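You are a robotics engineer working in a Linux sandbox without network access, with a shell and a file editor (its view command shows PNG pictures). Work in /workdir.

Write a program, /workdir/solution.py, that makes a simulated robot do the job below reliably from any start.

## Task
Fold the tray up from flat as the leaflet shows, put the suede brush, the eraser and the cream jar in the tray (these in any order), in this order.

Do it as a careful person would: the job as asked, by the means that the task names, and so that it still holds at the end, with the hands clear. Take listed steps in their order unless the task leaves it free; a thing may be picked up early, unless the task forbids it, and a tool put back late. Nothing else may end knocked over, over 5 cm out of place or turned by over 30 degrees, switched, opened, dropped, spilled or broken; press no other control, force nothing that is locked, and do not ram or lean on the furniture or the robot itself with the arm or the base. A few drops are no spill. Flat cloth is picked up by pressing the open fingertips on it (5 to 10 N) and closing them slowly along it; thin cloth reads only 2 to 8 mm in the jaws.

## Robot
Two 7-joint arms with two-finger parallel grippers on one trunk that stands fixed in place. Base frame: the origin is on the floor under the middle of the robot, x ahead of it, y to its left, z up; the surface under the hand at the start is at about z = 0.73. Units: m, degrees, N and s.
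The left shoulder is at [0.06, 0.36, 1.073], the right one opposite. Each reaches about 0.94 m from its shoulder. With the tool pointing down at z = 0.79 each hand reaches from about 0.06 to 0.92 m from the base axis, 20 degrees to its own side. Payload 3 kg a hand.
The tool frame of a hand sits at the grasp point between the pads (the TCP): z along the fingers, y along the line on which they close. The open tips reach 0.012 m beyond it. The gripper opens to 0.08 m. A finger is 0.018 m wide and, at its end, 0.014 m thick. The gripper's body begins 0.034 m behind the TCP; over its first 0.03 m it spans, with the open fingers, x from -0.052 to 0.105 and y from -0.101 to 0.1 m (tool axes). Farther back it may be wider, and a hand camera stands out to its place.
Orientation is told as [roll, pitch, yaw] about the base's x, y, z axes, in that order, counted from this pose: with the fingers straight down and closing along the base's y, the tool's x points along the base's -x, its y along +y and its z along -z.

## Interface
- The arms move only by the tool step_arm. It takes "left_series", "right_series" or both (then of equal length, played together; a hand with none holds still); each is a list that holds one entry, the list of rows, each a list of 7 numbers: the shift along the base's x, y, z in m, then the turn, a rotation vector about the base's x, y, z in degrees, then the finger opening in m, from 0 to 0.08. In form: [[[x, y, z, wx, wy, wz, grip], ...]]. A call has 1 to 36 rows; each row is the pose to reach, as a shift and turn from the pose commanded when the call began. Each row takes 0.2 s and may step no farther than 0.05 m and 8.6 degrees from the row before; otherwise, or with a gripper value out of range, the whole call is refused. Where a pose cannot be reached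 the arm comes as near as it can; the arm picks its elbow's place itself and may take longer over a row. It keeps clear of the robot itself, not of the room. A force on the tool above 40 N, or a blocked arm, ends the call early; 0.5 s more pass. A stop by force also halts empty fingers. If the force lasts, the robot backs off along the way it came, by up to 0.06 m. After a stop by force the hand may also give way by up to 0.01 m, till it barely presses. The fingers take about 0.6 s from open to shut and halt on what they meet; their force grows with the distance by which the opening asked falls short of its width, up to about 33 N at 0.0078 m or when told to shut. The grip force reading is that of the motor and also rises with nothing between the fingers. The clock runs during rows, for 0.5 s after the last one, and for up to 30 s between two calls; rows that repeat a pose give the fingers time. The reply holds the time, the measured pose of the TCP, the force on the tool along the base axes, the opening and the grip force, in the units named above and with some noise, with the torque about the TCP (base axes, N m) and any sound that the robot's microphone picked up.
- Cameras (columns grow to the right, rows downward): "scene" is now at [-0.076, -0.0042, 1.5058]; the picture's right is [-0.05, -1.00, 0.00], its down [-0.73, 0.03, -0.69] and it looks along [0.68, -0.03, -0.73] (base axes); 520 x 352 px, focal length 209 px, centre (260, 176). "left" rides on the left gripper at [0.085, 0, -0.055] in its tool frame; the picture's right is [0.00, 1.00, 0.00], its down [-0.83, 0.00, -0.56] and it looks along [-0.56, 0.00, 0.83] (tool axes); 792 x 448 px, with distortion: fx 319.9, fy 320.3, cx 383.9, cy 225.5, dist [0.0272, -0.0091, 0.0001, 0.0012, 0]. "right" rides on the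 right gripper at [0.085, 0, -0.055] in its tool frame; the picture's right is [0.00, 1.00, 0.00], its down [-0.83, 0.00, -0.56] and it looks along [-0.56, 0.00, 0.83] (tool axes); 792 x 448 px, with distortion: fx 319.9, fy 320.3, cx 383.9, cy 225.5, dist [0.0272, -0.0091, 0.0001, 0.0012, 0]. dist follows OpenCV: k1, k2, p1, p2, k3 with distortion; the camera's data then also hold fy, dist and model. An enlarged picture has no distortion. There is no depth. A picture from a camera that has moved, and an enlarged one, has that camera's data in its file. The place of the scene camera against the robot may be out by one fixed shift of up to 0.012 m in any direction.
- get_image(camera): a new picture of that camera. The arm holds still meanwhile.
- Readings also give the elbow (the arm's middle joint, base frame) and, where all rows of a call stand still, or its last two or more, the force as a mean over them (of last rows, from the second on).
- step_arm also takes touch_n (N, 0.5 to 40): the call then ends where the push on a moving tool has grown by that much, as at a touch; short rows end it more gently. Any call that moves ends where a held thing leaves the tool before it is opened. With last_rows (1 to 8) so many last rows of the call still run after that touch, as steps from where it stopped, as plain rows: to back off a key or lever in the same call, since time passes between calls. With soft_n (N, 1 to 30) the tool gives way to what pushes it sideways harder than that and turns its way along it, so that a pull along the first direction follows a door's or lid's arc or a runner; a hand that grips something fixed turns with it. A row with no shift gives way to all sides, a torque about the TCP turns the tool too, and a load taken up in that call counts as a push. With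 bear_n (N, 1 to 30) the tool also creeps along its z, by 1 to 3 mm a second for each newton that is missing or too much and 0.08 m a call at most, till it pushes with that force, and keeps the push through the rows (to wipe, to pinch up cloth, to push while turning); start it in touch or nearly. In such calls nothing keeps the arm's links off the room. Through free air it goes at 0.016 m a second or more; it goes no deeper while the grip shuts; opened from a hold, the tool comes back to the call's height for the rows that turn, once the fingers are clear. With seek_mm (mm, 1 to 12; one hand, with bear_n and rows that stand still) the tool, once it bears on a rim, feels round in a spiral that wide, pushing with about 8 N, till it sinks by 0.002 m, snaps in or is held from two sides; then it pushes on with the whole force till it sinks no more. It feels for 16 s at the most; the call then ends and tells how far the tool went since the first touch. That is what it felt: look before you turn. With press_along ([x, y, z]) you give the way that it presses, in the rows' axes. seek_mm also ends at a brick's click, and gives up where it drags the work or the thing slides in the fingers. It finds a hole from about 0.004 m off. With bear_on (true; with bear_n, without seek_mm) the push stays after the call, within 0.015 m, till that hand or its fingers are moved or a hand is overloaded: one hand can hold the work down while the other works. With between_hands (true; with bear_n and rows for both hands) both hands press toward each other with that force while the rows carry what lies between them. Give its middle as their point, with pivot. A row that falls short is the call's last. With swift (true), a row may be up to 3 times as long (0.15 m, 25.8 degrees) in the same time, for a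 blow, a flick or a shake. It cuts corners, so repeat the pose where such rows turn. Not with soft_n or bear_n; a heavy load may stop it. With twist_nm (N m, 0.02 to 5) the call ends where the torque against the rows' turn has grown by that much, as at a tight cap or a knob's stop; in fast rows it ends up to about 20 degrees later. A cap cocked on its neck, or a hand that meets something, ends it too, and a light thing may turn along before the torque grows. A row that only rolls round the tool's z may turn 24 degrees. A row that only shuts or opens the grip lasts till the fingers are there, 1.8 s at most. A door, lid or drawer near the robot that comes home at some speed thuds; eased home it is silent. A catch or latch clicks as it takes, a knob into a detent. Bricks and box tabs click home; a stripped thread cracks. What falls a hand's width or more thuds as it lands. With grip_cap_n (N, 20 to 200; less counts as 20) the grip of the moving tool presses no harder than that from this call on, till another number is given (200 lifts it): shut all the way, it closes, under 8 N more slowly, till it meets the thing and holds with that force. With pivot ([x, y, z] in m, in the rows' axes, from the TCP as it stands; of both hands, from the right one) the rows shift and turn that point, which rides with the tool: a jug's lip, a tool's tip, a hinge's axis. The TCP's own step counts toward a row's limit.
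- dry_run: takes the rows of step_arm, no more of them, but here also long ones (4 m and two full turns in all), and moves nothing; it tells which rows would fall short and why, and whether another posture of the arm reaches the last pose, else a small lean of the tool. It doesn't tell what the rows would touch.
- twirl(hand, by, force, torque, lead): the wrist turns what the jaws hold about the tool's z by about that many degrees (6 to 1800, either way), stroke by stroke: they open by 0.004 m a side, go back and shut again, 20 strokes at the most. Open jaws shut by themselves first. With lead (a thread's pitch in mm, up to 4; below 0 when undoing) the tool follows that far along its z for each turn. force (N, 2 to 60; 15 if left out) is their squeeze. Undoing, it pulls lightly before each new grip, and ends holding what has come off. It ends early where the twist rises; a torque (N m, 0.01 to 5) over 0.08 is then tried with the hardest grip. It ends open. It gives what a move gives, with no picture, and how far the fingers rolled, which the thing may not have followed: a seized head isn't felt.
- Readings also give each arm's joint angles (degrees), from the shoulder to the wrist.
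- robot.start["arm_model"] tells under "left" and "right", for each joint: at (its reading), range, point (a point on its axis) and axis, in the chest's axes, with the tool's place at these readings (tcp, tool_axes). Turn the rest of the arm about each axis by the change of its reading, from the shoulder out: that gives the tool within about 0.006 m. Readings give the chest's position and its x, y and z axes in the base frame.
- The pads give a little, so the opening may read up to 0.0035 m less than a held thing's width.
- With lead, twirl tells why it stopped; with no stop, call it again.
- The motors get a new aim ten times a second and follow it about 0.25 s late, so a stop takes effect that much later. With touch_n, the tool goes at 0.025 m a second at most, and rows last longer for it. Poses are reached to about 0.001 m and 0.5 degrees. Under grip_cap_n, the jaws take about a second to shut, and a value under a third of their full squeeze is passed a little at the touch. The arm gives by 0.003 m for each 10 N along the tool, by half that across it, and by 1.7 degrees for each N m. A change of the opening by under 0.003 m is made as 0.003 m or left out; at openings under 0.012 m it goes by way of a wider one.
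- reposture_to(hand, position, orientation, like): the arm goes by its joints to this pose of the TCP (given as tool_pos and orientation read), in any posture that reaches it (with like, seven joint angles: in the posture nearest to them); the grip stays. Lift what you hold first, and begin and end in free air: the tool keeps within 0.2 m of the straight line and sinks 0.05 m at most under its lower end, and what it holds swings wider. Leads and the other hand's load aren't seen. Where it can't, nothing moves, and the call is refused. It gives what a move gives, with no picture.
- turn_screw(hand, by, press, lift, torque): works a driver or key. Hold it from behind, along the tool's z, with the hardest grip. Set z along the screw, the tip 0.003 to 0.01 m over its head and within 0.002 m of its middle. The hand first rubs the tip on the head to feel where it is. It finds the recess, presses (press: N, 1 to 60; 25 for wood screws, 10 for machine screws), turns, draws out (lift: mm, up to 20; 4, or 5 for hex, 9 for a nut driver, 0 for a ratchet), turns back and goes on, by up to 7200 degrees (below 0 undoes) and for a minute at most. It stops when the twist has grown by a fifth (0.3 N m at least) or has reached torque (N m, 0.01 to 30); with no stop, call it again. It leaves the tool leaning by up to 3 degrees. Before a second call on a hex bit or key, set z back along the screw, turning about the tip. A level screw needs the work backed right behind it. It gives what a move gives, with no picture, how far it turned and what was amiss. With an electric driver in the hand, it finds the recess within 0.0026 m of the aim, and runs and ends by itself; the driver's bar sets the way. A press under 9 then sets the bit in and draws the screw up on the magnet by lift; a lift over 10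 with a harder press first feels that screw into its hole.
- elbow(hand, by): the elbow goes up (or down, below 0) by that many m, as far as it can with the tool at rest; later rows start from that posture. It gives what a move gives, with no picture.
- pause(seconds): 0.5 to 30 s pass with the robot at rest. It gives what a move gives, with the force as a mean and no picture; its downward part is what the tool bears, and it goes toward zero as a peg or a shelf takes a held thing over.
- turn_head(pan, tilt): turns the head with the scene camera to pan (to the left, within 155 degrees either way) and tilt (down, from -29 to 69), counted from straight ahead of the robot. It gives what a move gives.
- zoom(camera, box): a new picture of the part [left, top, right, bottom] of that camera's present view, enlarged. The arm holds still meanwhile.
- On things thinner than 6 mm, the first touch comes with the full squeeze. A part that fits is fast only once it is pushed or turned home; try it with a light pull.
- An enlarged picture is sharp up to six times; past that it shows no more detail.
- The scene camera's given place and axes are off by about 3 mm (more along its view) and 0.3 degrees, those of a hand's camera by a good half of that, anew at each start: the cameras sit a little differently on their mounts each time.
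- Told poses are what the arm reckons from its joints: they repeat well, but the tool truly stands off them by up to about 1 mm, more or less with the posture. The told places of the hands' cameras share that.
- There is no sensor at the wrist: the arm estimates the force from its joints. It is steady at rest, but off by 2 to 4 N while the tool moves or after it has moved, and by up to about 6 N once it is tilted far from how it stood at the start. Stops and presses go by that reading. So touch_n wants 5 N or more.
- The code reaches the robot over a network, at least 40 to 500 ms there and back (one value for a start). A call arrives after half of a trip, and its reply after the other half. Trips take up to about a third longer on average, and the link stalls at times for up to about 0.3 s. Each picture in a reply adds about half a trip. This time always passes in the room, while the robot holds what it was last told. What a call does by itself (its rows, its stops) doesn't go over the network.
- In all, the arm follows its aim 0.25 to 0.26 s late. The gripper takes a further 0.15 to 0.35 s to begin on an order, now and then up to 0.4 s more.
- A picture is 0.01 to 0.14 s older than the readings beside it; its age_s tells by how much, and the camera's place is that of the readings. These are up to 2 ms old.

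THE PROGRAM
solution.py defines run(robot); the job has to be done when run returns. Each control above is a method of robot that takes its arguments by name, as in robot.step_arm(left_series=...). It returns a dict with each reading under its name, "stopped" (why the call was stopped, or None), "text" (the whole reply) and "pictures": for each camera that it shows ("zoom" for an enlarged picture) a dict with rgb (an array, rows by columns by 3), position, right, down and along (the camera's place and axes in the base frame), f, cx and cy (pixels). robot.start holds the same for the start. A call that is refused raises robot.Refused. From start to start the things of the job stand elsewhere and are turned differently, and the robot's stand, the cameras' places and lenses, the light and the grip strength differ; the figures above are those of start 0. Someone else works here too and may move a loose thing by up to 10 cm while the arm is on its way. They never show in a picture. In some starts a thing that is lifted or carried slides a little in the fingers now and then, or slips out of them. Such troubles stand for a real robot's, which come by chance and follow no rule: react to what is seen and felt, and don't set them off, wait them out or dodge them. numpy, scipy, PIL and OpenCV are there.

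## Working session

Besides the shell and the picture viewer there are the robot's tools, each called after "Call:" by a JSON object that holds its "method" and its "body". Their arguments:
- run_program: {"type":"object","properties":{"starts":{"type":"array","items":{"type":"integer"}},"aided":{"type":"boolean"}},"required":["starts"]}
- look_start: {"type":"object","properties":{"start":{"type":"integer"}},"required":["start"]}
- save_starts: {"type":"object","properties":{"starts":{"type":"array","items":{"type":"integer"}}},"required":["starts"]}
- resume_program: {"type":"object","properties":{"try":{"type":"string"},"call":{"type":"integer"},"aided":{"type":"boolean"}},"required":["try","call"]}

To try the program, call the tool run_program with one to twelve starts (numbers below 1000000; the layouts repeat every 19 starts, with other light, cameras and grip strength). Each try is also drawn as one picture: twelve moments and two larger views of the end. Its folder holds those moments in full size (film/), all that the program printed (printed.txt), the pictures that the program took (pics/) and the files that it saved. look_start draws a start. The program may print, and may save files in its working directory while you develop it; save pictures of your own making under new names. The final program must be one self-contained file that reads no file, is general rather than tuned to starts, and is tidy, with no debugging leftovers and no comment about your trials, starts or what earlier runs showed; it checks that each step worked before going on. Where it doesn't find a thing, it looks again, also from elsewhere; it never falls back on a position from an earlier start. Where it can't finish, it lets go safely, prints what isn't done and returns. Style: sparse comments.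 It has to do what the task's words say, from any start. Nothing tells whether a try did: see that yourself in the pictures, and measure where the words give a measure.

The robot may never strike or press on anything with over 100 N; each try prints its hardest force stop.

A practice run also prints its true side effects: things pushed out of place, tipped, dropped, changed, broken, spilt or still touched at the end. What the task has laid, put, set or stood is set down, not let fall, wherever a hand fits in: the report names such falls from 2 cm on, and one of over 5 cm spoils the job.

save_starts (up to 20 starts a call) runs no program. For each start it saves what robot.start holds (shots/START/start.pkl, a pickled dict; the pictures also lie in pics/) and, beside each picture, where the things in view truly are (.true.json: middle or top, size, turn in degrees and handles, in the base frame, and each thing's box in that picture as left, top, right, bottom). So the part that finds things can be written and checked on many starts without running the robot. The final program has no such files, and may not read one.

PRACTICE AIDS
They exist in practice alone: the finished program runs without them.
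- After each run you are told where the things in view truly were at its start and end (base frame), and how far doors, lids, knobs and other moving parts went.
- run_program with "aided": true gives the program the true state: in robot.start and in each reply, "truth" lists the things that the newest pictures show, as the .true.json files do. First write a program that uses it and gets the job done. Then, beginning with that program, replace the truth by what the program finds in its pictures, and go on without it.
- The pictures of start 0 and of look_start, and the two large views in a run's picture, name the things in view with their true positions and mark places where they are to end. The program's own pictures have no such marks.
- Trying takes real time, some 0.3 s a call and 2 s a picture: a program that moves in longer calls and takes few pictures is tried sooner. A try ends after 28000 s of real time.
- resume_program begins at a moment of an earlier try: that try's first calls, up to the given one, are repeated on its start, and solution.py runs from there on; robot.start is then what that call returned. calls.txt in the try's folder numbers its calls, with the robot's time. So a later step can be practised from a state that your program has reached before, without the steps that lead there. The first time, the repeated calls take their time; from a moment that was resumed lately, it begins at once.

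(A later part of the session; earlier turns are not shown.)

View /workdir/dev/m0.png

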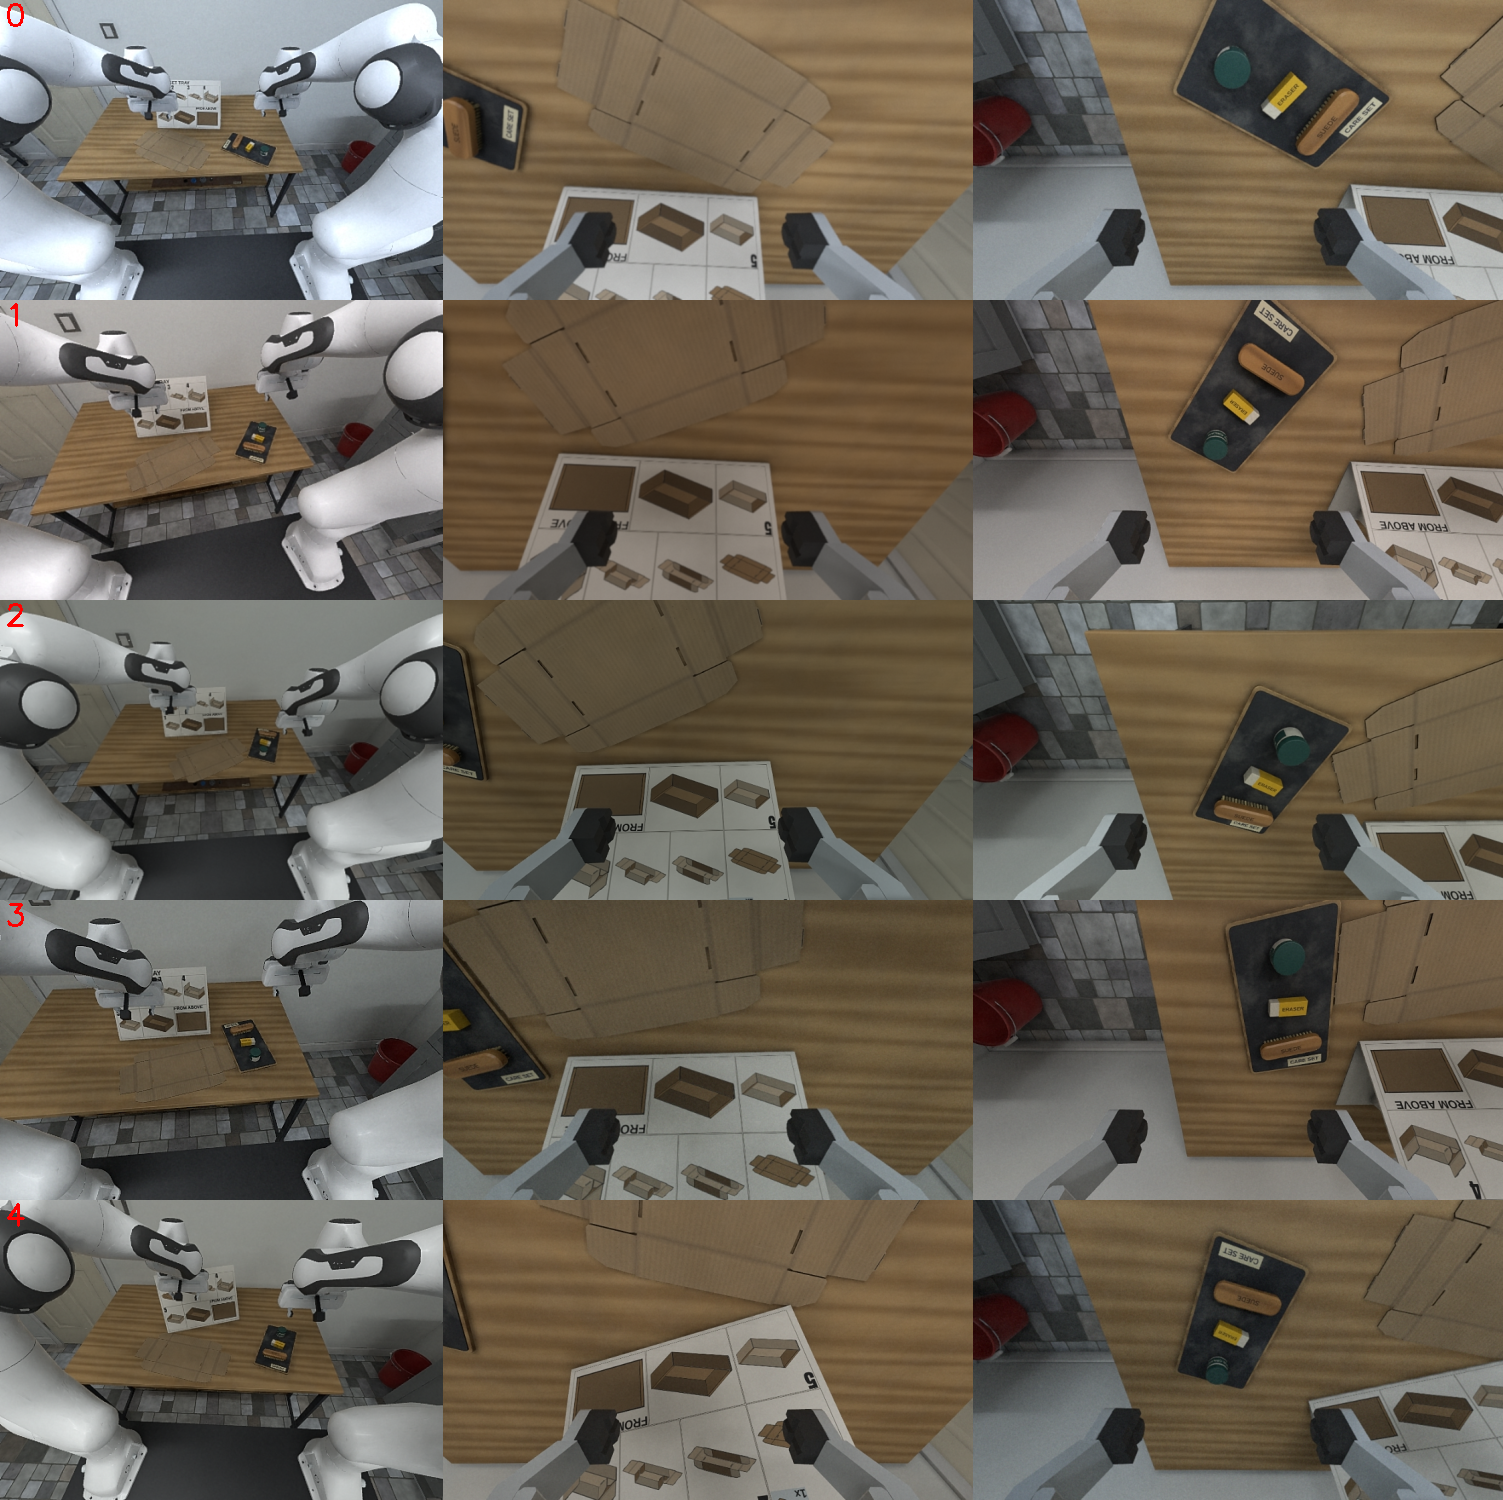

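View /workdir/dev/m1.png

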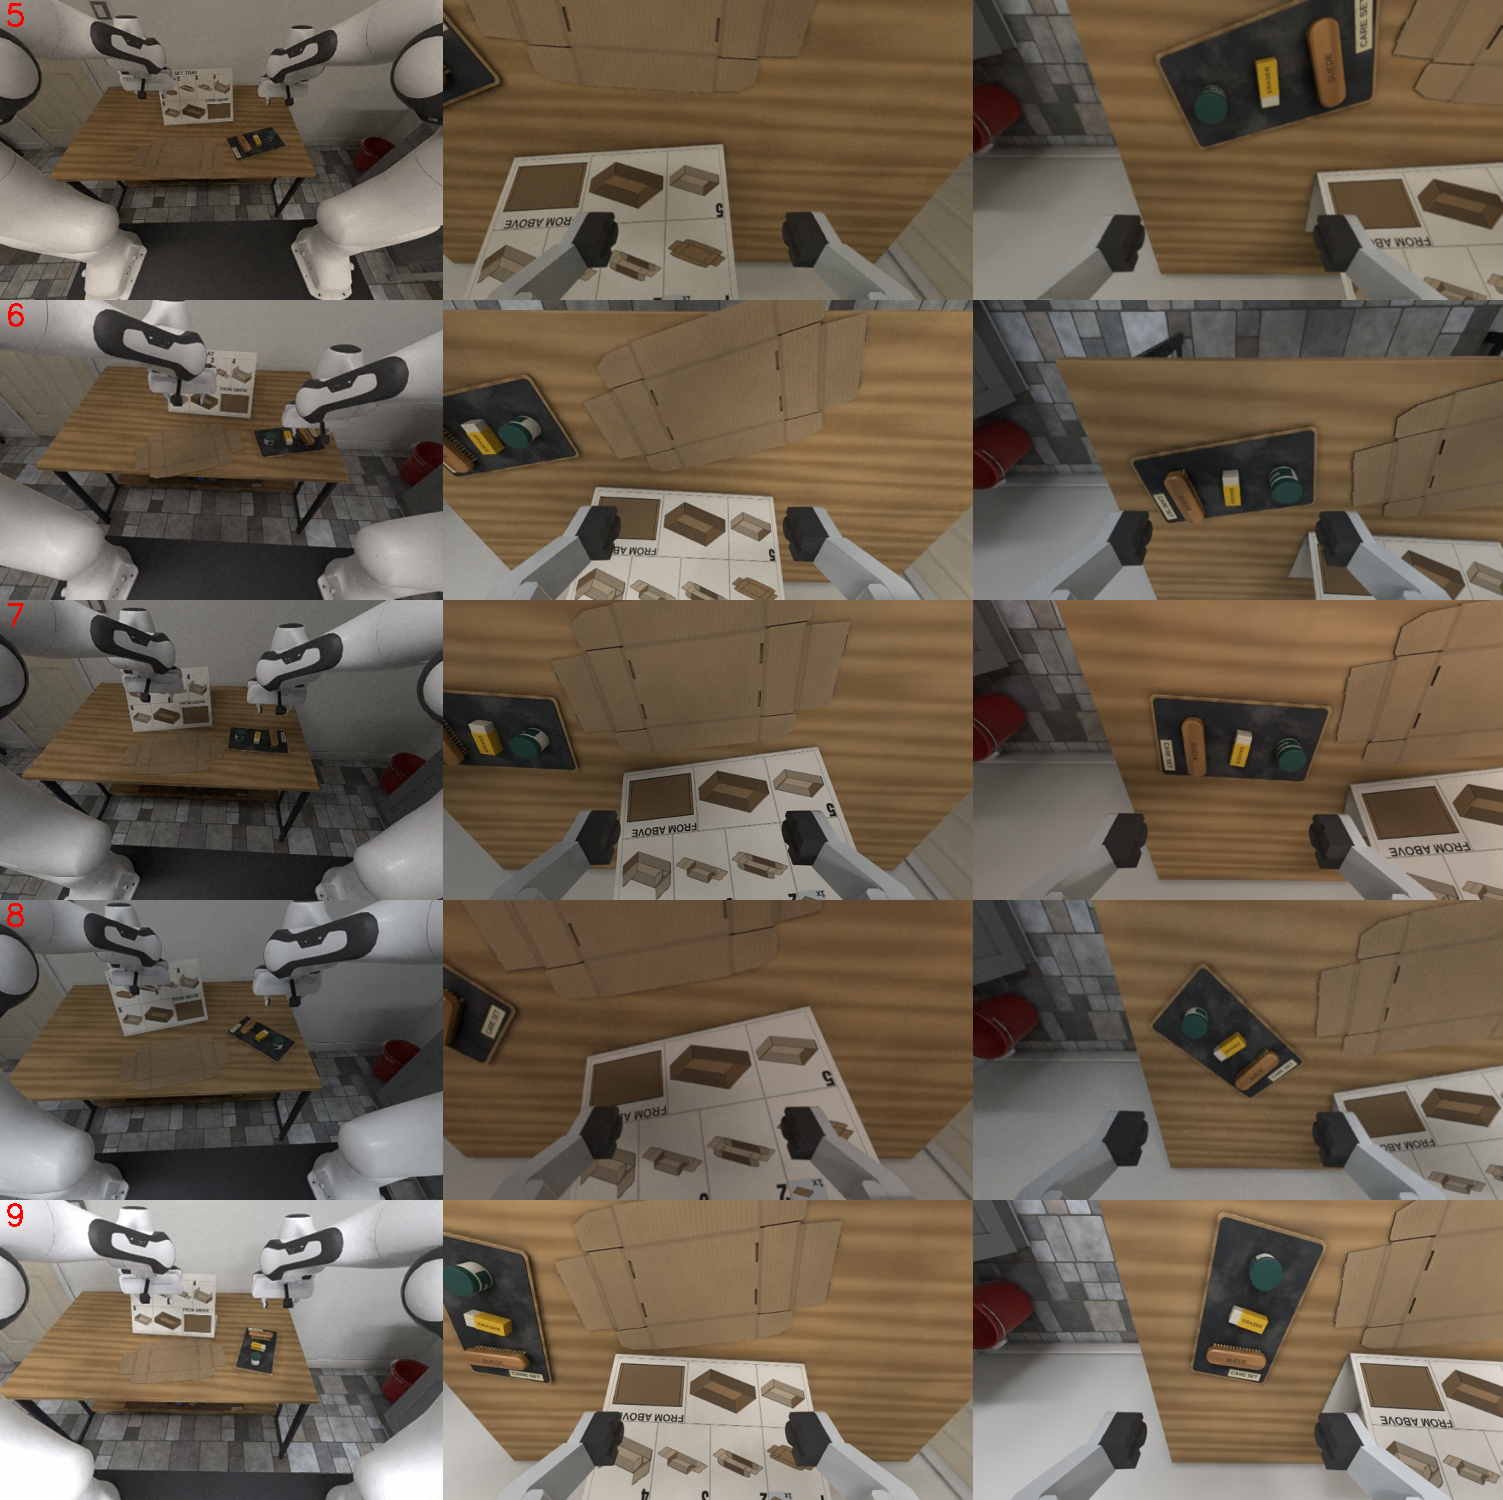

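View /workdir/dev/m2.png

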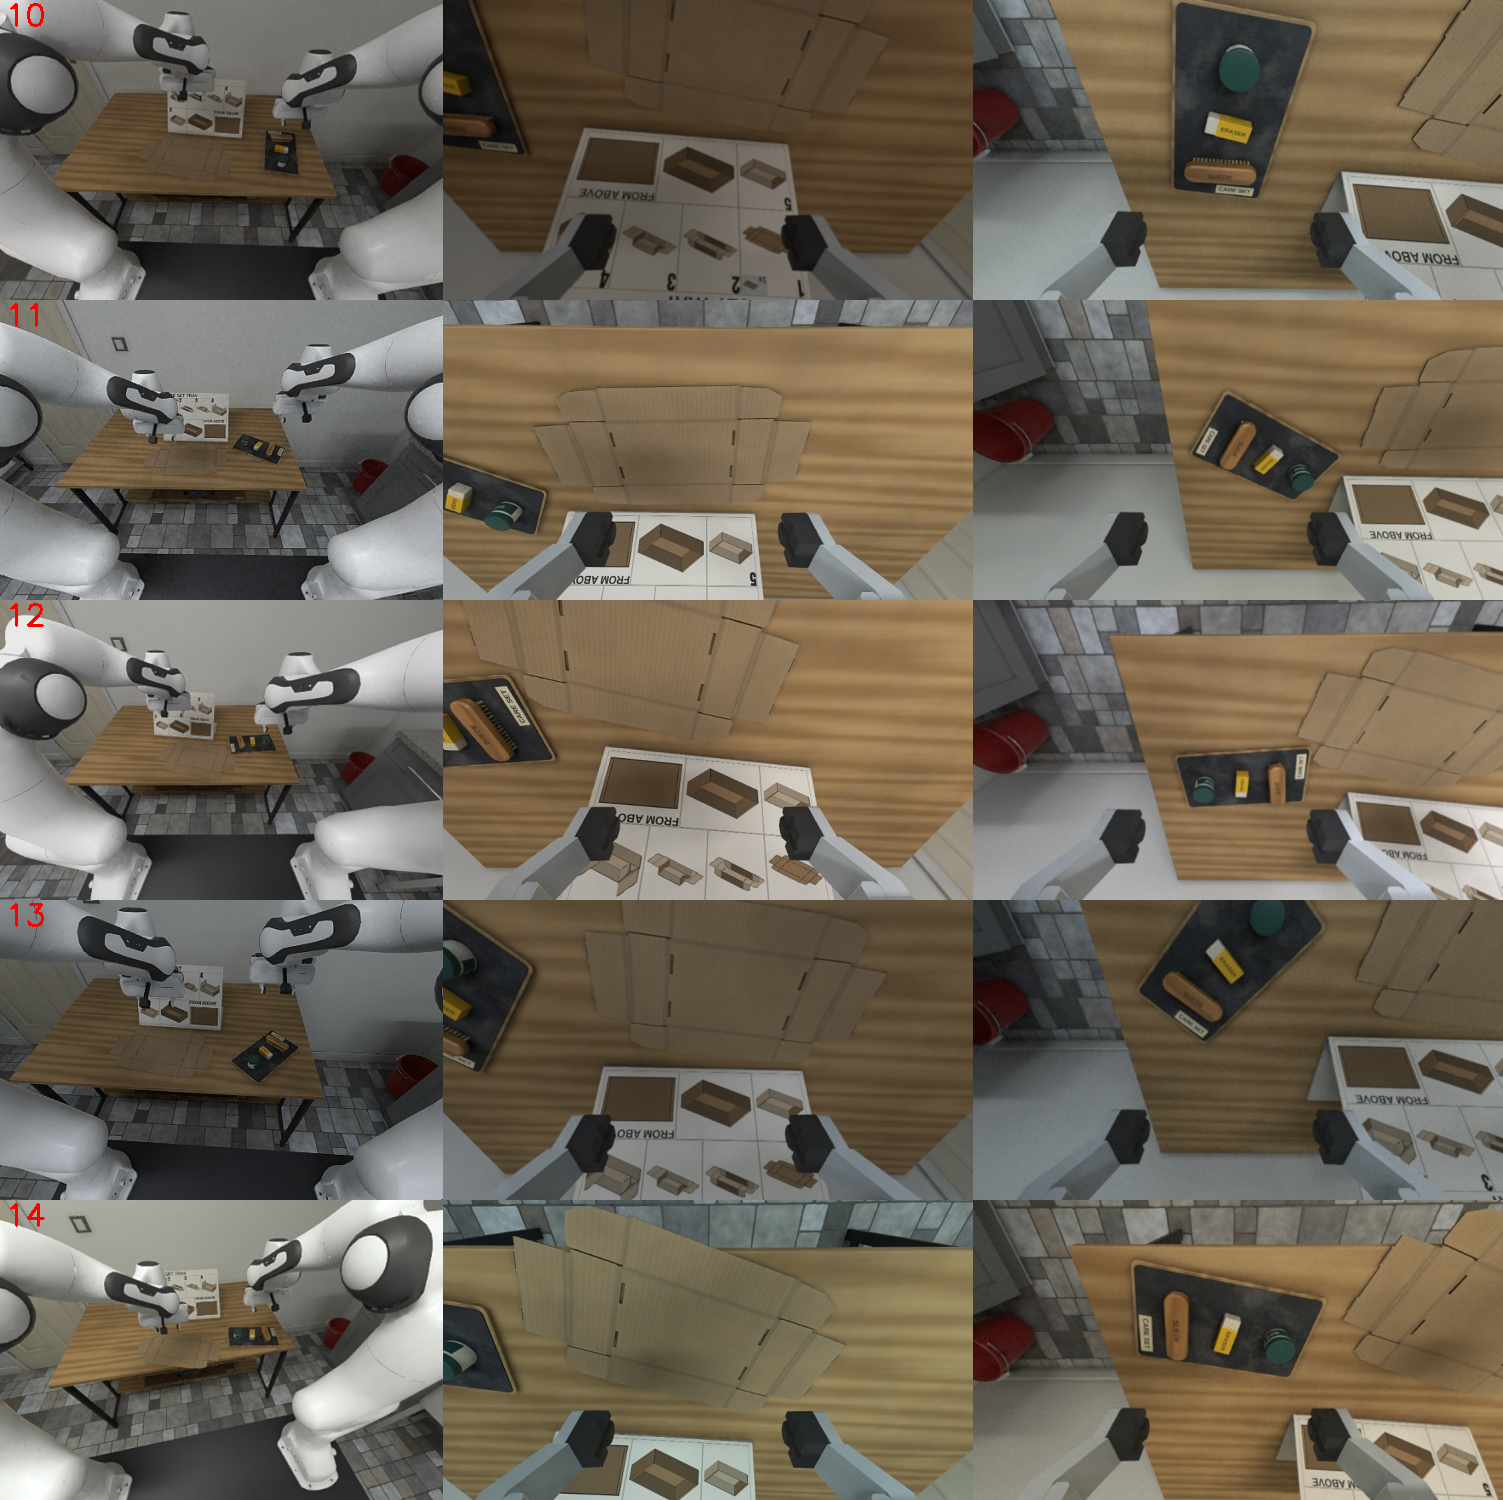

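View /workdir/dev/m3.png

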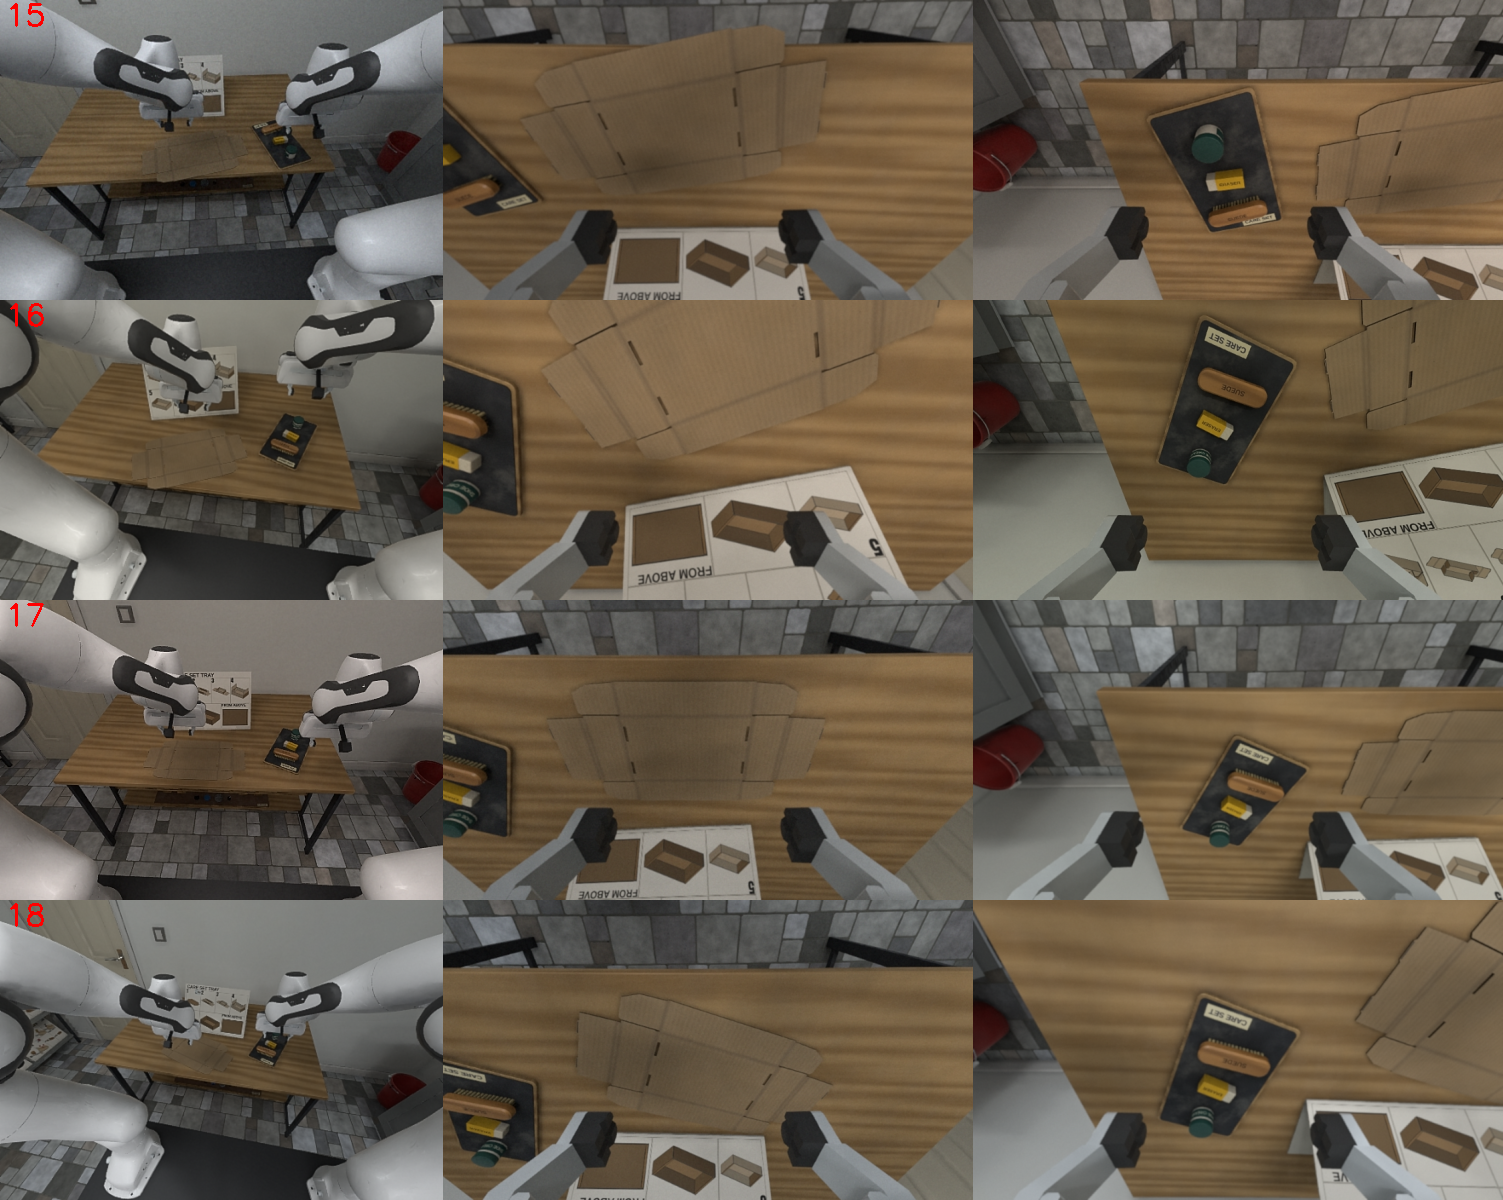

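```bash
cd /workdir; cat > solution.py <<'E'
import numpy as np, json
from scipy.spatial.transform import Rotation as Rot
def run(robot):
    r=robot.start
    print(json.dumps(r['truth']))
    p=np.array(r['left_tool_pos'])
    # look at the leaflet
    rows=[[-0.15*k/8,0.25*k/8,0.0,0,0,0,0.08] for k in range(1,9)]
    r=robot.step_arm(left_series=[rows])
    print(r['text'], r['pictures'].keys())
    r=robot.zoom(camera='scene',box=[170,70,280,160])
    print(r['text'], {k:v['rgb'].shape for k,v in r['pictures'].items()})
    p=np.array(r['left_tool_pos'])
    d=np.array([0.55,0.2,0.98])-p
    rows=[[*(d*k/10),0,-30*k/10,0,0.08] for k in range(1,11)]
    r=robot.step_arm(left_series=[rows])
    r=robot.get_image(camera='left')
    r=robot.zoom(camera='left',box=[150,60,640,340])
    p=np.array(r['left_tool_pos'])
    d=np.array([0.62,0.22,1.0])-p
    rows=[[*(d*k/10),0,60*k/10,0,0.0] for k in range(1,11)]
    r=robot.step_arm(left_series=[rows])
    print(r['text'])
    r=robot.get_image(camera='left')
    r=robot.zoom(camera='left',box=[100,0,400,220])
    r=robot.zoom(camera='left',box=[400,0,700,220])
    r=robot.zoom(camera='scene',box=[120,60,280,200])
E
```

```text
(no output)
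```

Call:
{"method": "run_program", "body": {"starts": [11], "aided": true}}

```text
start 11: the program crashed; ended at 2 s after 2 calls; force stops 0; side effects: none; picture: runs/002_start11/film.png
truly, at the start (base frame, m): tray middle [0.686, 0.22, 0.731], turned -89.0 degrees; suede brush middle [0.738, -0.285, 0.755], turned -26.0 degrees; tray inside top [0.69, 0.22, 0.733], turned -89.0 degrees; eraser middle [0.778, -0.215, 0.75], turned -37.0 degrees; cream jar middle [0.821, -0.139, 0.76], turned -30.0 degrees; tray front wall middle [0.586, 0.217, 0.731], turned to 0.0 degrees (shut 90.0, open 0.0); tray left front ear middle [0.584, 0.359, 0.731], turned to 0.0 degrees (shut 90.0, open 0.0); tray left outer wall middle [0.683, 0.362, 0.731], turned to 0.0 degrees (shut 90.0, open 0.0); tray left wall top middle [0.682, 0.395, 0.731], turned to 0.0 degrees (shut 90.0, open 0.0); tray right front ear middle [0.591, 0.075, 0.731], turned to 0.0 degrees (shut 90.0, open 0.0); tray left inner wall middle [0.681, 0.426, 0.731], turned to 0.0 degrees (shut 90.0, open 0.0); tray right outer wall middle [0.69, 0.077, 0.731], turned to 0.0 degrees (shut 90.0, open 0.0); tray back wall middle [0.787, 0.222, 0.731], turned to 0.0 degrees (shut 90.0, open 0.0); tray left back ear middle [0.782, 0.364, 0.731], turned to 0.0 degrees (shut 90.0, open 0.0); tray right wall top middle [0.691, 0.045, 0.731], turned to 0.0 degrees (shut 90.0, open 0.0); small black work board middle [0.775, -0.219, 0.735], turned -30.0 degrees
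truly, at the end (base frame, m): tray middle [0.686, 0.22, 0.731], turned -89.0 degrees; suede brush middle [0.738, -0.285, 0.755], turned -26.0 degrees; tray inside top [0.69, 0.22, 0.733], turned -89.0 degrees; eraser middle [0.778, -0.215, 0.75], turned -37.0 degrees; cream jar middle [0.821, -0.139, 0.76], turned -30.0 degrees; tray left front ear middle [0.584, 0.359, 0.731], turned to 0.0 degrees (shut 90.0, open 0.0); small black work board middle [0.775, -0.219, 0.735], turned -30.0 degrees; tray left inner wall middle [0.681, 0.426, 0.731], turned to 0.0 degrees (shut 90.0, open 0.0); tray left wall top middle [0.682, 0.395, 0.731], turned to 0.0 degrees (shut 90.0, open 0.0); tray left outer wall middle [0.683, 0.362, 0.731], turned to 0.0 degrees (shut 90.0, open 0.0); tray front wall middle [0.586, 0.217, 0.731], turned to 0.0 degrees (shut 90.0, open 0.0)
truly, parts that move: tray front wall turns from 90 (shut) to 0 (open) degrees: 0 at the start, 0 to 0 on the way, 0 at the end; tray left front ear turns from 90 (shut) to 0 (open) degrees: 0 at the start, 0 to 0 on the way, 0 at the end; tray left outer wall turns from 90 (shut) to 0 (open) degrees: 0 at the start, 0 to 0 on the way, 0 at the end; tray left wall top turns from 90 (shut) to 0 (open) degrees: 0 at the start, 0 to 0 on the way, 0 at the end; tray right front ear turns from 90 (shut) to 0 (open) degrees: 0 at the start, 0 to 0 on the way, 0 at the end; tray left inner wall turns from 90 (shut) to 0 (open) degrees: 0 at the start, 0 to 0 on the way, 0 at the end; tray right outer wall turns from 90 (shut) to 0 (open) degrees: 0 at the start, 0 to 0 on the way, 0 at the end; tray back wall turns from 90 (shut) to 0 (open) degrees: 0 at the start, 0 to 0 on the way, 0 at the end
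": [-1.0, -0.02, 0.0], "pivot": [0.588, 0.107, 0.731], "now": 0.0, "shut_open": [90.0, 0.0]}, {"name": "tray left inner wall", "centre": [0.681, 0.426, 0.731], "handles": [[0.681, 0.447, 0.731]], "moves": "turns", "axis": [1.0, 0.02, 0.0], "pivot": [0.682, 0.398, 0.731], "now": 0.0, "shut_open": [90.0, 0.0]}, {"name": "tray right outer wall", "centre": [0.69, 0.077, 0.731], "moves": "turns", "axis": [-1.0, -0.02, 0.0], "pivot": [0.689, 0.107, 0.731], "now": 0.0, "shut_open": [90.0, 0.0]}, {"name": "tray back wall", "centre": [0.787, 0.222, 0.731], "moves": "turns", "axis": [0.02, -1.0, 0.0], "pivot": [0.758, 0.222, 0.731], "now": 0.0, "shut_open": [90.0, 0.0]}, {"name": "tray left back ear", "centre": [0.782, 0.364, 0.731], "handles": [[0.777, 0.391, 0.731]], "moves": "turns", "axis": [1.0, 0.02, 0.0], "pivot": [0.785, 0.332, 0.731], "now": 0.0, "shut_open": [90.0, 0.0]}, {"name": "tray right wall top", "centre": [0.691, 0.045, 0.731], "moves": "turns", "axis": [-1.0, -0.02, 0.0], "pivot": [0.691, 0.049, 0.731], "now": 0.0, "shut_open": [90.0, 0.0]}, {"name": "small black work board", "centre": [0.775, -0.219, 0.735], "size": [0.17, 0.3, 0.01], "yaw": -30.0, "tilt": 0, "foot_top_z": [0.73, 0.74]}]
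time: 2.2
left_tool_pos: [0.3883, 0.5148, 1.0024]
left_orientation: [-0.2, -0.1, 0.0]
left_wrist_force: [-0.8, -2.3, 0.0]
left_wrist_torque: [0.53, 0.15, -0.02]
left_gripper_width: 0.08
left_grasp_force: 0.2
left_joint angles: [-10.8, -28.4, -15.0, 157.1, -8.9, 50.8, -18.4]
left_elbow: [-0.0231, 0.366, 1.3892]
right_tool_pos: [0.5862, -0.3024, 1.0717]
right_orientation: [0.0, 0.1, 0.0]
right_wrist_force: [0.7, -0.3, 0.4]
right_wrist_torque: [-0.05, 0.06, -0.06]
right_gripper_width: 0.08
right_grasp_force: 0.2
right_joint angles: [4.9, -3.0, 1.3, 122.0, 0.1, 61.0, 6.2]
right_elbow: [0.1249, -0.3521, 1.3929]
left joints allow a turn about the tool's z of: [230.0, -190.0]
chest position: [0.0, 0.0001, 1.073]
chest axes: [[1.0, 0.0001, 0.0], [-0.0001, 1.0, 0.0], [0.0, 0.0, 1.0]]
head pan, tilt: [0.7, 42.8] dict_keys([])
3.91 times; it has an f, cx and cy of its own {'zoom': (352, 520, 3)}
Traceback (most recent call last):
  File "solution.py", line 13, in run
    p=np.array(r['left_tool_pos'])
               ~^^^^^^^^^^^^^^^^^
KeyError: 'left_tool_pos'
```

```bash
cd /workdir; sed -i 's/    r=robot.zoom(/    robot.zoom(/; s/    r=robot.get_image(/    robot.get_image(/; /print(json.dumps/d' solution.py; ls -R runs | head -40
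```

```text
runs:
002_start11

runs/002_start11:
calls.txt
film
film.png
pics
printed.txt
solution.py

runs/002_start11/film:
00_0s.png
01_0s.png
02_0s.png
03_0s.png
04_0s.png
05_0s.png
06_2s.png
07_2s.png
08_2s.png
09_2s.png
10_2s.png
11_2s.png

runs/002_start11/pics:
000_left.json
000_left.png
000_right.json
000_right.png
000_scene.json
000_scene.png
002_zoom.json
002_zoom.png
```

Call:
{"method": "run_program", "body": {"starts": [11], "aided": true}}

```text
start 11: the program ran to its end; ended at 8 s after 10 calls; force stops 0; side effects: none; picture: runs/003_start11/film.png
truly, at the start (base frame, m): tray middle [0.686, 0.22, 0.731], turned -89.0 degrees; suede brush middle [0.738, -0.285, 0.755], turned -26.0 degrees; tray inside top [0.69, 0.22, 0.733], turned -89.0 degrees; eraser middle [0.778, -0.215, 0.75], turned -37.0 degrees; cream jar middle [0.821, -0.139, 0.76], turned -30.0 degrees; tray front wall middle [0.586, 0.217, 0.731], turned to 0.0 degrees (shut 90.0, open 0.0); tray left front ear middle [0.584, 0.359, 0.731], turned to 0.0 degrees (shut 90.0, open 0.0); tray left outer wall middle [0.683, 0.362, 0.731], turned to 0.0 degrees (shut 90.0, open 0.0); tray left wall top middle [0.682, 0.395, 0.731], turned to 0.0 degrees (shut 90.0, open 0.0); tray right front ear middle [0.591, 0.075, 0.731], turned to 0.0 degrees (shut 90.0, open 0.0); tray left inner wall middle [0.681, 0.426, 0.731], turned to 0.0 degrees (shut 90.0, open 0.0); tray right outer wall middle [0.69, 0.077, 0.731], turned to 0.0 degrees (shut 90.0, open 0.0); tray back wall middle [0.787, 0.222, 0.731], turned to 0.0 degrees (shut 90.0, open 0.0); tray left back ear middle [0.782, 0.364, 0.731], turned to 0.0 degrees (shut 90.0, open 0.0); tray right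 wall top middle [0.691, 0.045, 0.731], turned to 0.0 degrees (shut 90.0, open 0.0); small black work board middle [0.775, -0.219, 0.735], turned -30.0 degrees
truly, at the end (base frame, m): tray middle [0.686, 0.22, 0.731], turned -89.0 degrees; suede brush middle [0.738, -0.285, 0.755], turned -26.0 degrees; tray inside top [0.69, 0.22, 0.733], turned -89.0 degrees; eraser middle [0.778, -0.215, 0.75], turned -37.0 degrees; cream jar middle [0.821, -0.139, 0.76], turned -30.0 degrees; tray front wall middle [0.586, 0.217, 0.731], turned to 0.0 degrees (shut 90.0, open 0.0); tray left front ear middle [0.584, 0.359, 0.731], turned to 0.0 degrees (shut 90.0, open 0.0); tray right front ear middle [0.591, 0.075, 0.731], turned to 0.0 degrees (shut 90.0, open 0.0); tray left outer wall middle [0.683, 0.362, 0.731], turned to 0.0 degrees (shut 90.0, open 0.0); tray right outer wall middle [0.69, 0.077, 0.731], turned to 0.0 degrees (shut 90.0, open 0.0); tray back wall middle [0.787, 0.222, 0.731], turned to 0.0 degrees (shut 90.0, open 0.0); tray left wall top middle [0.682, 0.395, 0.731], turned to 0.0 degrees (shut 90.0, open 0.0); tray right wall top middle [0.691, 0.045, 0.731], turned to 0.0 degrees (shut 90.0, open 0.0); tray left inner wall middle [0.681, 0.426, 0.731], turned to 0.0 degrees (shut 90.0, open 0.0); tray left back ear middle [0.782, 0.364, 0.731], turned to 0.0 degrees (shut 90.0, open 0.0); tray right inner wall middle [0.692, 0.013, 0.731], turned to 0.0 degrees (shut 90.0, open 0.0)
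truly, parts that move: tray front wall turns from 90 (shut) to 0 (open) degrees: 0 at the start, 0 to 0 on the way, 0 at the end; tray left front ear turns from 90 (shut) to 0 (open) degrees: 0 at the start, 0 to 0 on the way, 0 at the end; tray left outer wall turns from 90 (shut) to 0 (open) degrees: 0 at the start, 0 to 0 on the way, 0 at the end; tray left wall top turns from 90 (shut) to 0 (open) degrees: 0 at the start, 0 to 0 on the way, 0 at the end; tray right front ear turns from 90 (shut) to 0 (open) degrees: 0 at the start, 0 to 0 on the way, 0 at the end; tray left inner wall turns from 90 (shut) to 0 (open) degrees: 0 at the start, 0 to 0 on the way, 0 at the end; tray right outer wall turns from 90 (shut) to 0 (open) degrees: 0 at the start, 0 to 0 on the way, 0 at the end; tray back wall turns from 90 (shut) to 0 (open) degrees: 0 at the start, 0 to 0 on the way, 0 at the end
time: 2.2
left_tool_pos: [0.3885, 0.5151, 1.0024]
left_orientation: [-0.2, -0.1, 0.0]
left_wrist_force: [-0.9, -1.9, -0.3]
left_wrist_torque: [0.47, 0.12, -0.02]
left_gripper_width: 0.08
left_grasp_force: 0.2
left_joint angles: [-10.8, -28.4, -15.0, 157.1, -8.9, 50.8, -18.5]
left_elbow: [-0.0231, 0.366, 1.3892]
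right_tool_pos: [0.5863, -0.3022, 1.0715]
right_orientation: [0.0, 0.1, 0.0]
right_wrist_force: [0.5, -0.5, 0.2]
right_wrist_torque: [0.0, 0.05, -0.08]
right_gripper_width: 0.08
right_grasp_force: 0.2
right_joint angles: [4.9, -3.0, 1.4, 122.0, 0.1, 61.0, 6.2]
right_elbow: [0.1258, -0.3518, 1.3929]
left joints allow a turn about the tool's z of: [230.0, -190.0]
chest position: [0.0001, -0.0, 1.073]
chest axes: [[1.0, 0.0001, -0.0001], [-0.0001, 1.0, 0.0001], [0.0001, -0.0001, 1.0]]
head pan, tilt: [0.7, 42.8] dict_keys([])
time: 2.2
left_tool_pos: [0.3885, 0.5151, 1.0024]
left_orientation: [-0.2, -0.1, 0.0]
left_wrist_force: [-0.9, -1.9, -0.3]
left_wrist_torque: [0.47, 0.12, -0.02]
left_gripper_width: 0.08
left_grasp_force: 0.2
left_joint angles: [-10.8, -28.4, -15.0, 157.1, -8.9, 50.8, -18.5]
left_elbow: [-0.0231, 0.366, 1.3892]
right_tool_pos: [0.5863, -0.3022, 1.0715]
right_orientation: [0.0, 0.1, 0.0]
right_wrist_force: [0.5, -0.5, 0.2]
right_wrist_torque: [0.0, 0.05, -0.08]
right_gripper_width: 0.08
right_grasp_force: 0.2
right_joint angles: [4.9, -3.0, 1.4, 122.0, 0.1, 61.0, 6.2]
right_elbow: [0.1258, -0.3518, 1.3929]
left joints allow a turn about the tool's z of: [230.0, -190.0]
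chest position: [0.0001, -0.0, 1.073]
chest axes: [[1.0, 0.0001, -0.0001], [-0.0001, 1.0, 0.0001], [0.0001, -0.0001, 1.0]]
head pan, tilt: [0.7, 42.8] {}
time: 7.9
left_tool_pos: [0.6202, 0.2206, 0.9999]
left_orientation: [-0.1, 30.2, -0.1]
left_wrist_force: [0.4, -1.8, 0.8]
left_wrist_torque: [0.17, 0.05, -0.1]
left_gripper_width: 0.0
left_grasp_force: 34.1
left_joint angles: [-6.8, 29.6, 23.2, 87.9, -3.0, 93.8, 17.1]
left_elbow: [0.284, 0.354, 1.31]
right_tool_pos: [0.5864, -0.3023, 1.0717]
right_orientation: [0.0, 0.1, 0.0]
right_wrist_force: [-0.7, -0.5, 0.6]
right_wrist_torque: [-0.05, 0.11, 0.01]
right_gripper_width: 0.08
right_grasp_force: 0.0
right_joint angles: [4.9, -3.0, 1.3, 122.0, 0.1, 61.0, 6.2]
right_elbow: [0.1258, -0.3518, 1.3929]
left joints allow a turn about the tool's z of: [260.0, -110.0]
chest position: [0.0001, 0.0002, 1.073]
chest axes: [[1.0, -0.0001, -0.0001], [0.0001, 1.0, -0.0001], [0.0001, 0.0001, 1.0]]
head pan, tilt: [0.7, 42.8]
```

```bash
cd /workdir; ls runs/003_start11/pics; cat runs/003_start11/calls.txt; cd runs/003_start11/pics; python3 -c "
import cv2
a=cv2.imread('002_zoom.png'); cv2.imwrite('/workdir/dev/t.png',cv2.resize(a,None,fx=2.5,fy=2.5,interpolation=cv2.INTER_CUBIC))"
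```

```text
000_left.json
000_left.png
000_right.json
000_right.png
000_scene.json
000_scene.png
002_zoom.json
002_zoom.png
004_left.json
004_left.png
005_zoom.json
005_zoom.png
008_left.json
008_left.png
009_zoom.json
009_zoom.png
010_zoom.json
010_zoom.png
011_zoom.json
011_zoom.png
1 2.2 s step_arm
2 2.2 s zoom
3 5.0 s step_arm
4 5.0 s get_image
5 5.1 s zoom
6 7.9 s step_arm
7 7.9 s get_image
8 8.0 s zoom
9 8.1 s zoom
10 8.1 s zoom
```

View /workdir/dev/t.png

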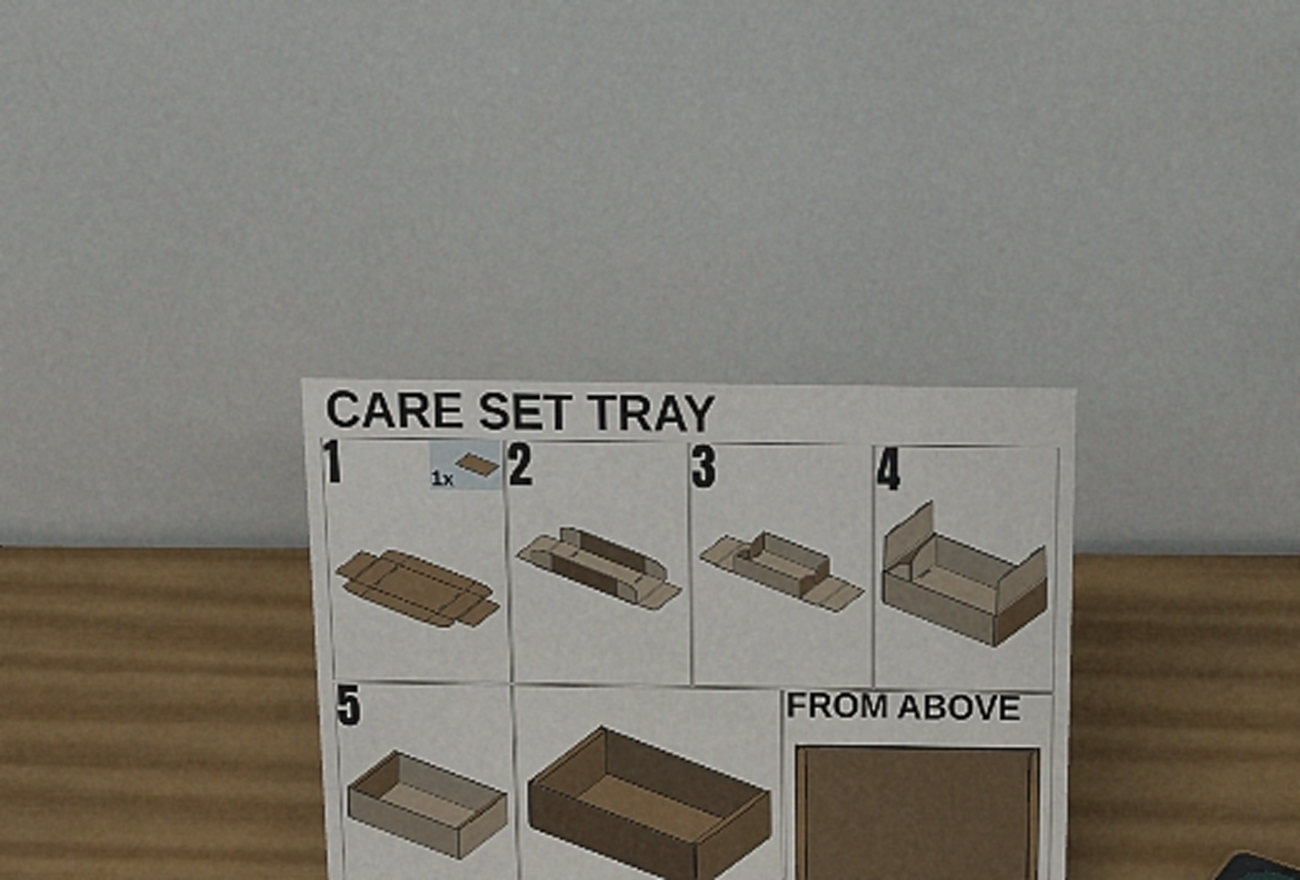

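View /workdir/runs/003_start11/film.png

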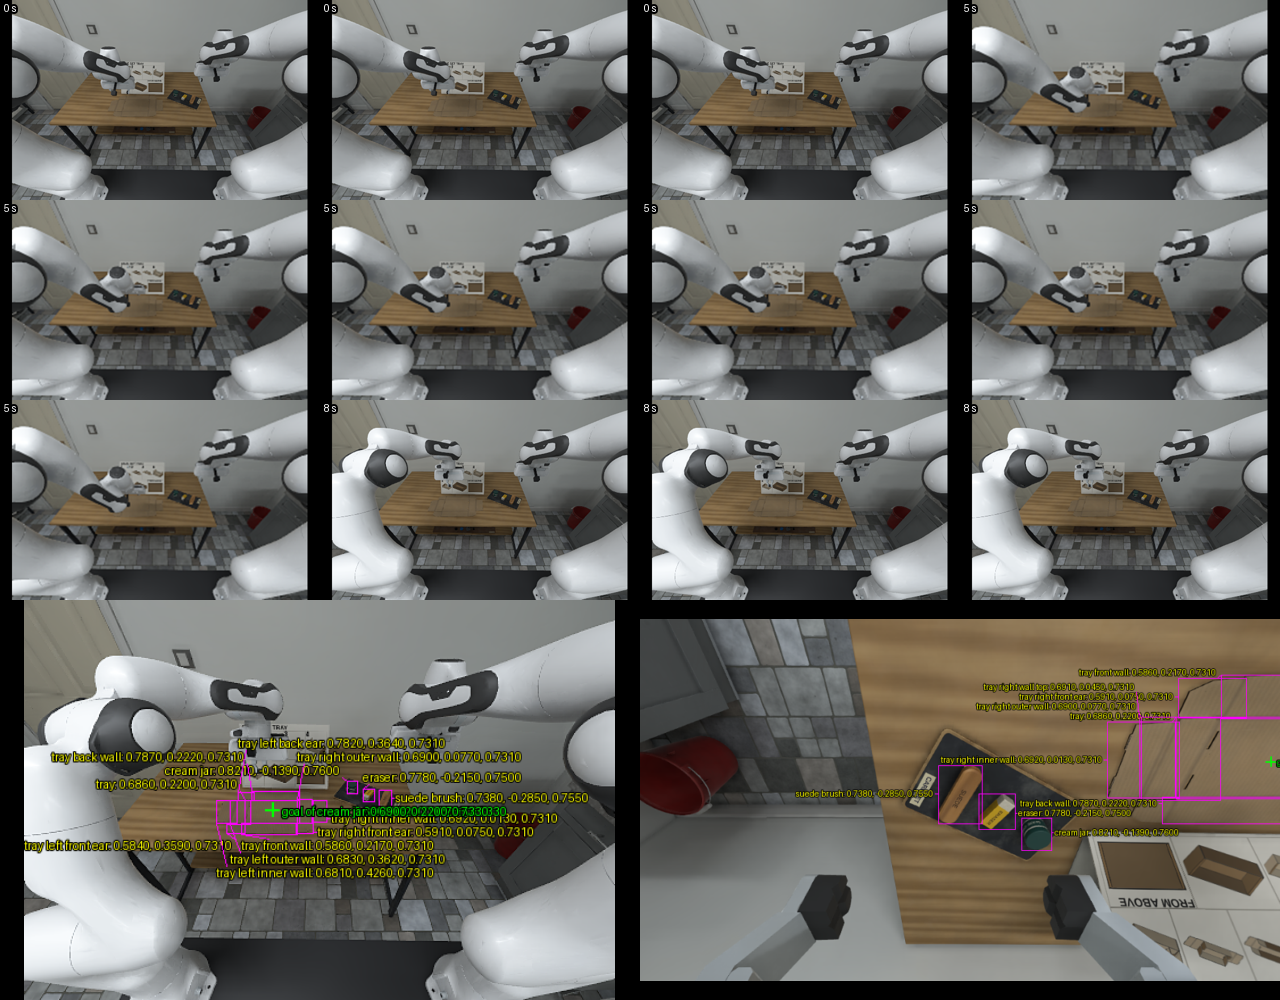

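```bash
cd /workdir; cat > dev/lib.py <<'E'
import cv2,numpy as np,json
def load(path):
    d=json.load(open(path.replace('.png','.json')))
    d['rgb']=cv2.imread(path)[:,:,::-1].copy()
    for k in ('position','right','down','along'): d[k]=np.array(d[k],float)
    return d
def project(c,P):
    Q=np.asarray(P,float)-c['position']
    z=Q@c['along']; x=Q@c['right']/z; y=Q@c['down']/z
    if 'dist' in c and c['dist'] is not None:
        k1,k2,p1,p2,k3=c['dist']; r2=x*x+y*y; s=1+k1*r2+k2*r2**2+k3*r2**3
        x,y=x*s+2*p1*x*y+p2*(r2+2*x*x), y*s+p1*(r2+2*y*y)+2*p2*x*y
    return np.stack([c['f']*x+c['cx'],c.get('fy',c['f'])*y+c['cy']],-1)
def ortho(c,cen,yaw,w,h,res,z):
    u=(np.arange(int(w/res))+.5)*res-w/2; v=h/2-(np.arange(int(h/res))+.5)*res
    U,V=np.meshgrid(u,v); a=np.radians(yaw)
    P=np.stack([cen[0]+U*np.cos(a)-V*np.sin(a),cen[1]+U*np.sin(a)+V*np.cos(a),np.full_like(U,z)],-1)
    px=project(c,P).astype(np.float32)
    return cv2.remap(c['rgb'],px[...,0],px[...,1],cv2.INTER_CUBIC)
E
python3 -c "
import sys; sys.path.insert(0,'dev')
from lib import *
c=load('runs/003_start11/pics/008_left.png')
o=ortho(c,[0.686,0.22],-88.8,0.52,0.30,0.0004,0.733)
o=np.clip((o.astype(float)-60)*2,0,255).astype(np.uint8).copy()
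for k in range(-25,26):
    x=int(650+k*25); cv2.line(o,(x,0),(x,10 if k%5 else 25),(255,0,0),1)
for k in range(-14,15):
    y=int(375+k*25); cv2.line(o,(0,y),(10 if k%5 else 25,y),(255,0,0),1)
cv2.imwrite('dev/t.png',o[:,:,::-1])
a=[cv2.imread('runs/003_start11/pics/%s.png'%n) for n in ('004_left','005_zoom','008_left','009_zoom')]
print([x.shape for x in a])
a=[cv2.resize(x,(792,448)) for x in a]
cv2.imwrite('dev/t2.png',np.vstack([np.hstack(a[:2]),np.hstack(a[2:])]))
"
```

```text
[(448, 792, 3), (447, 792, 3), (448, 792, 3), (447, 792, 3)]
```

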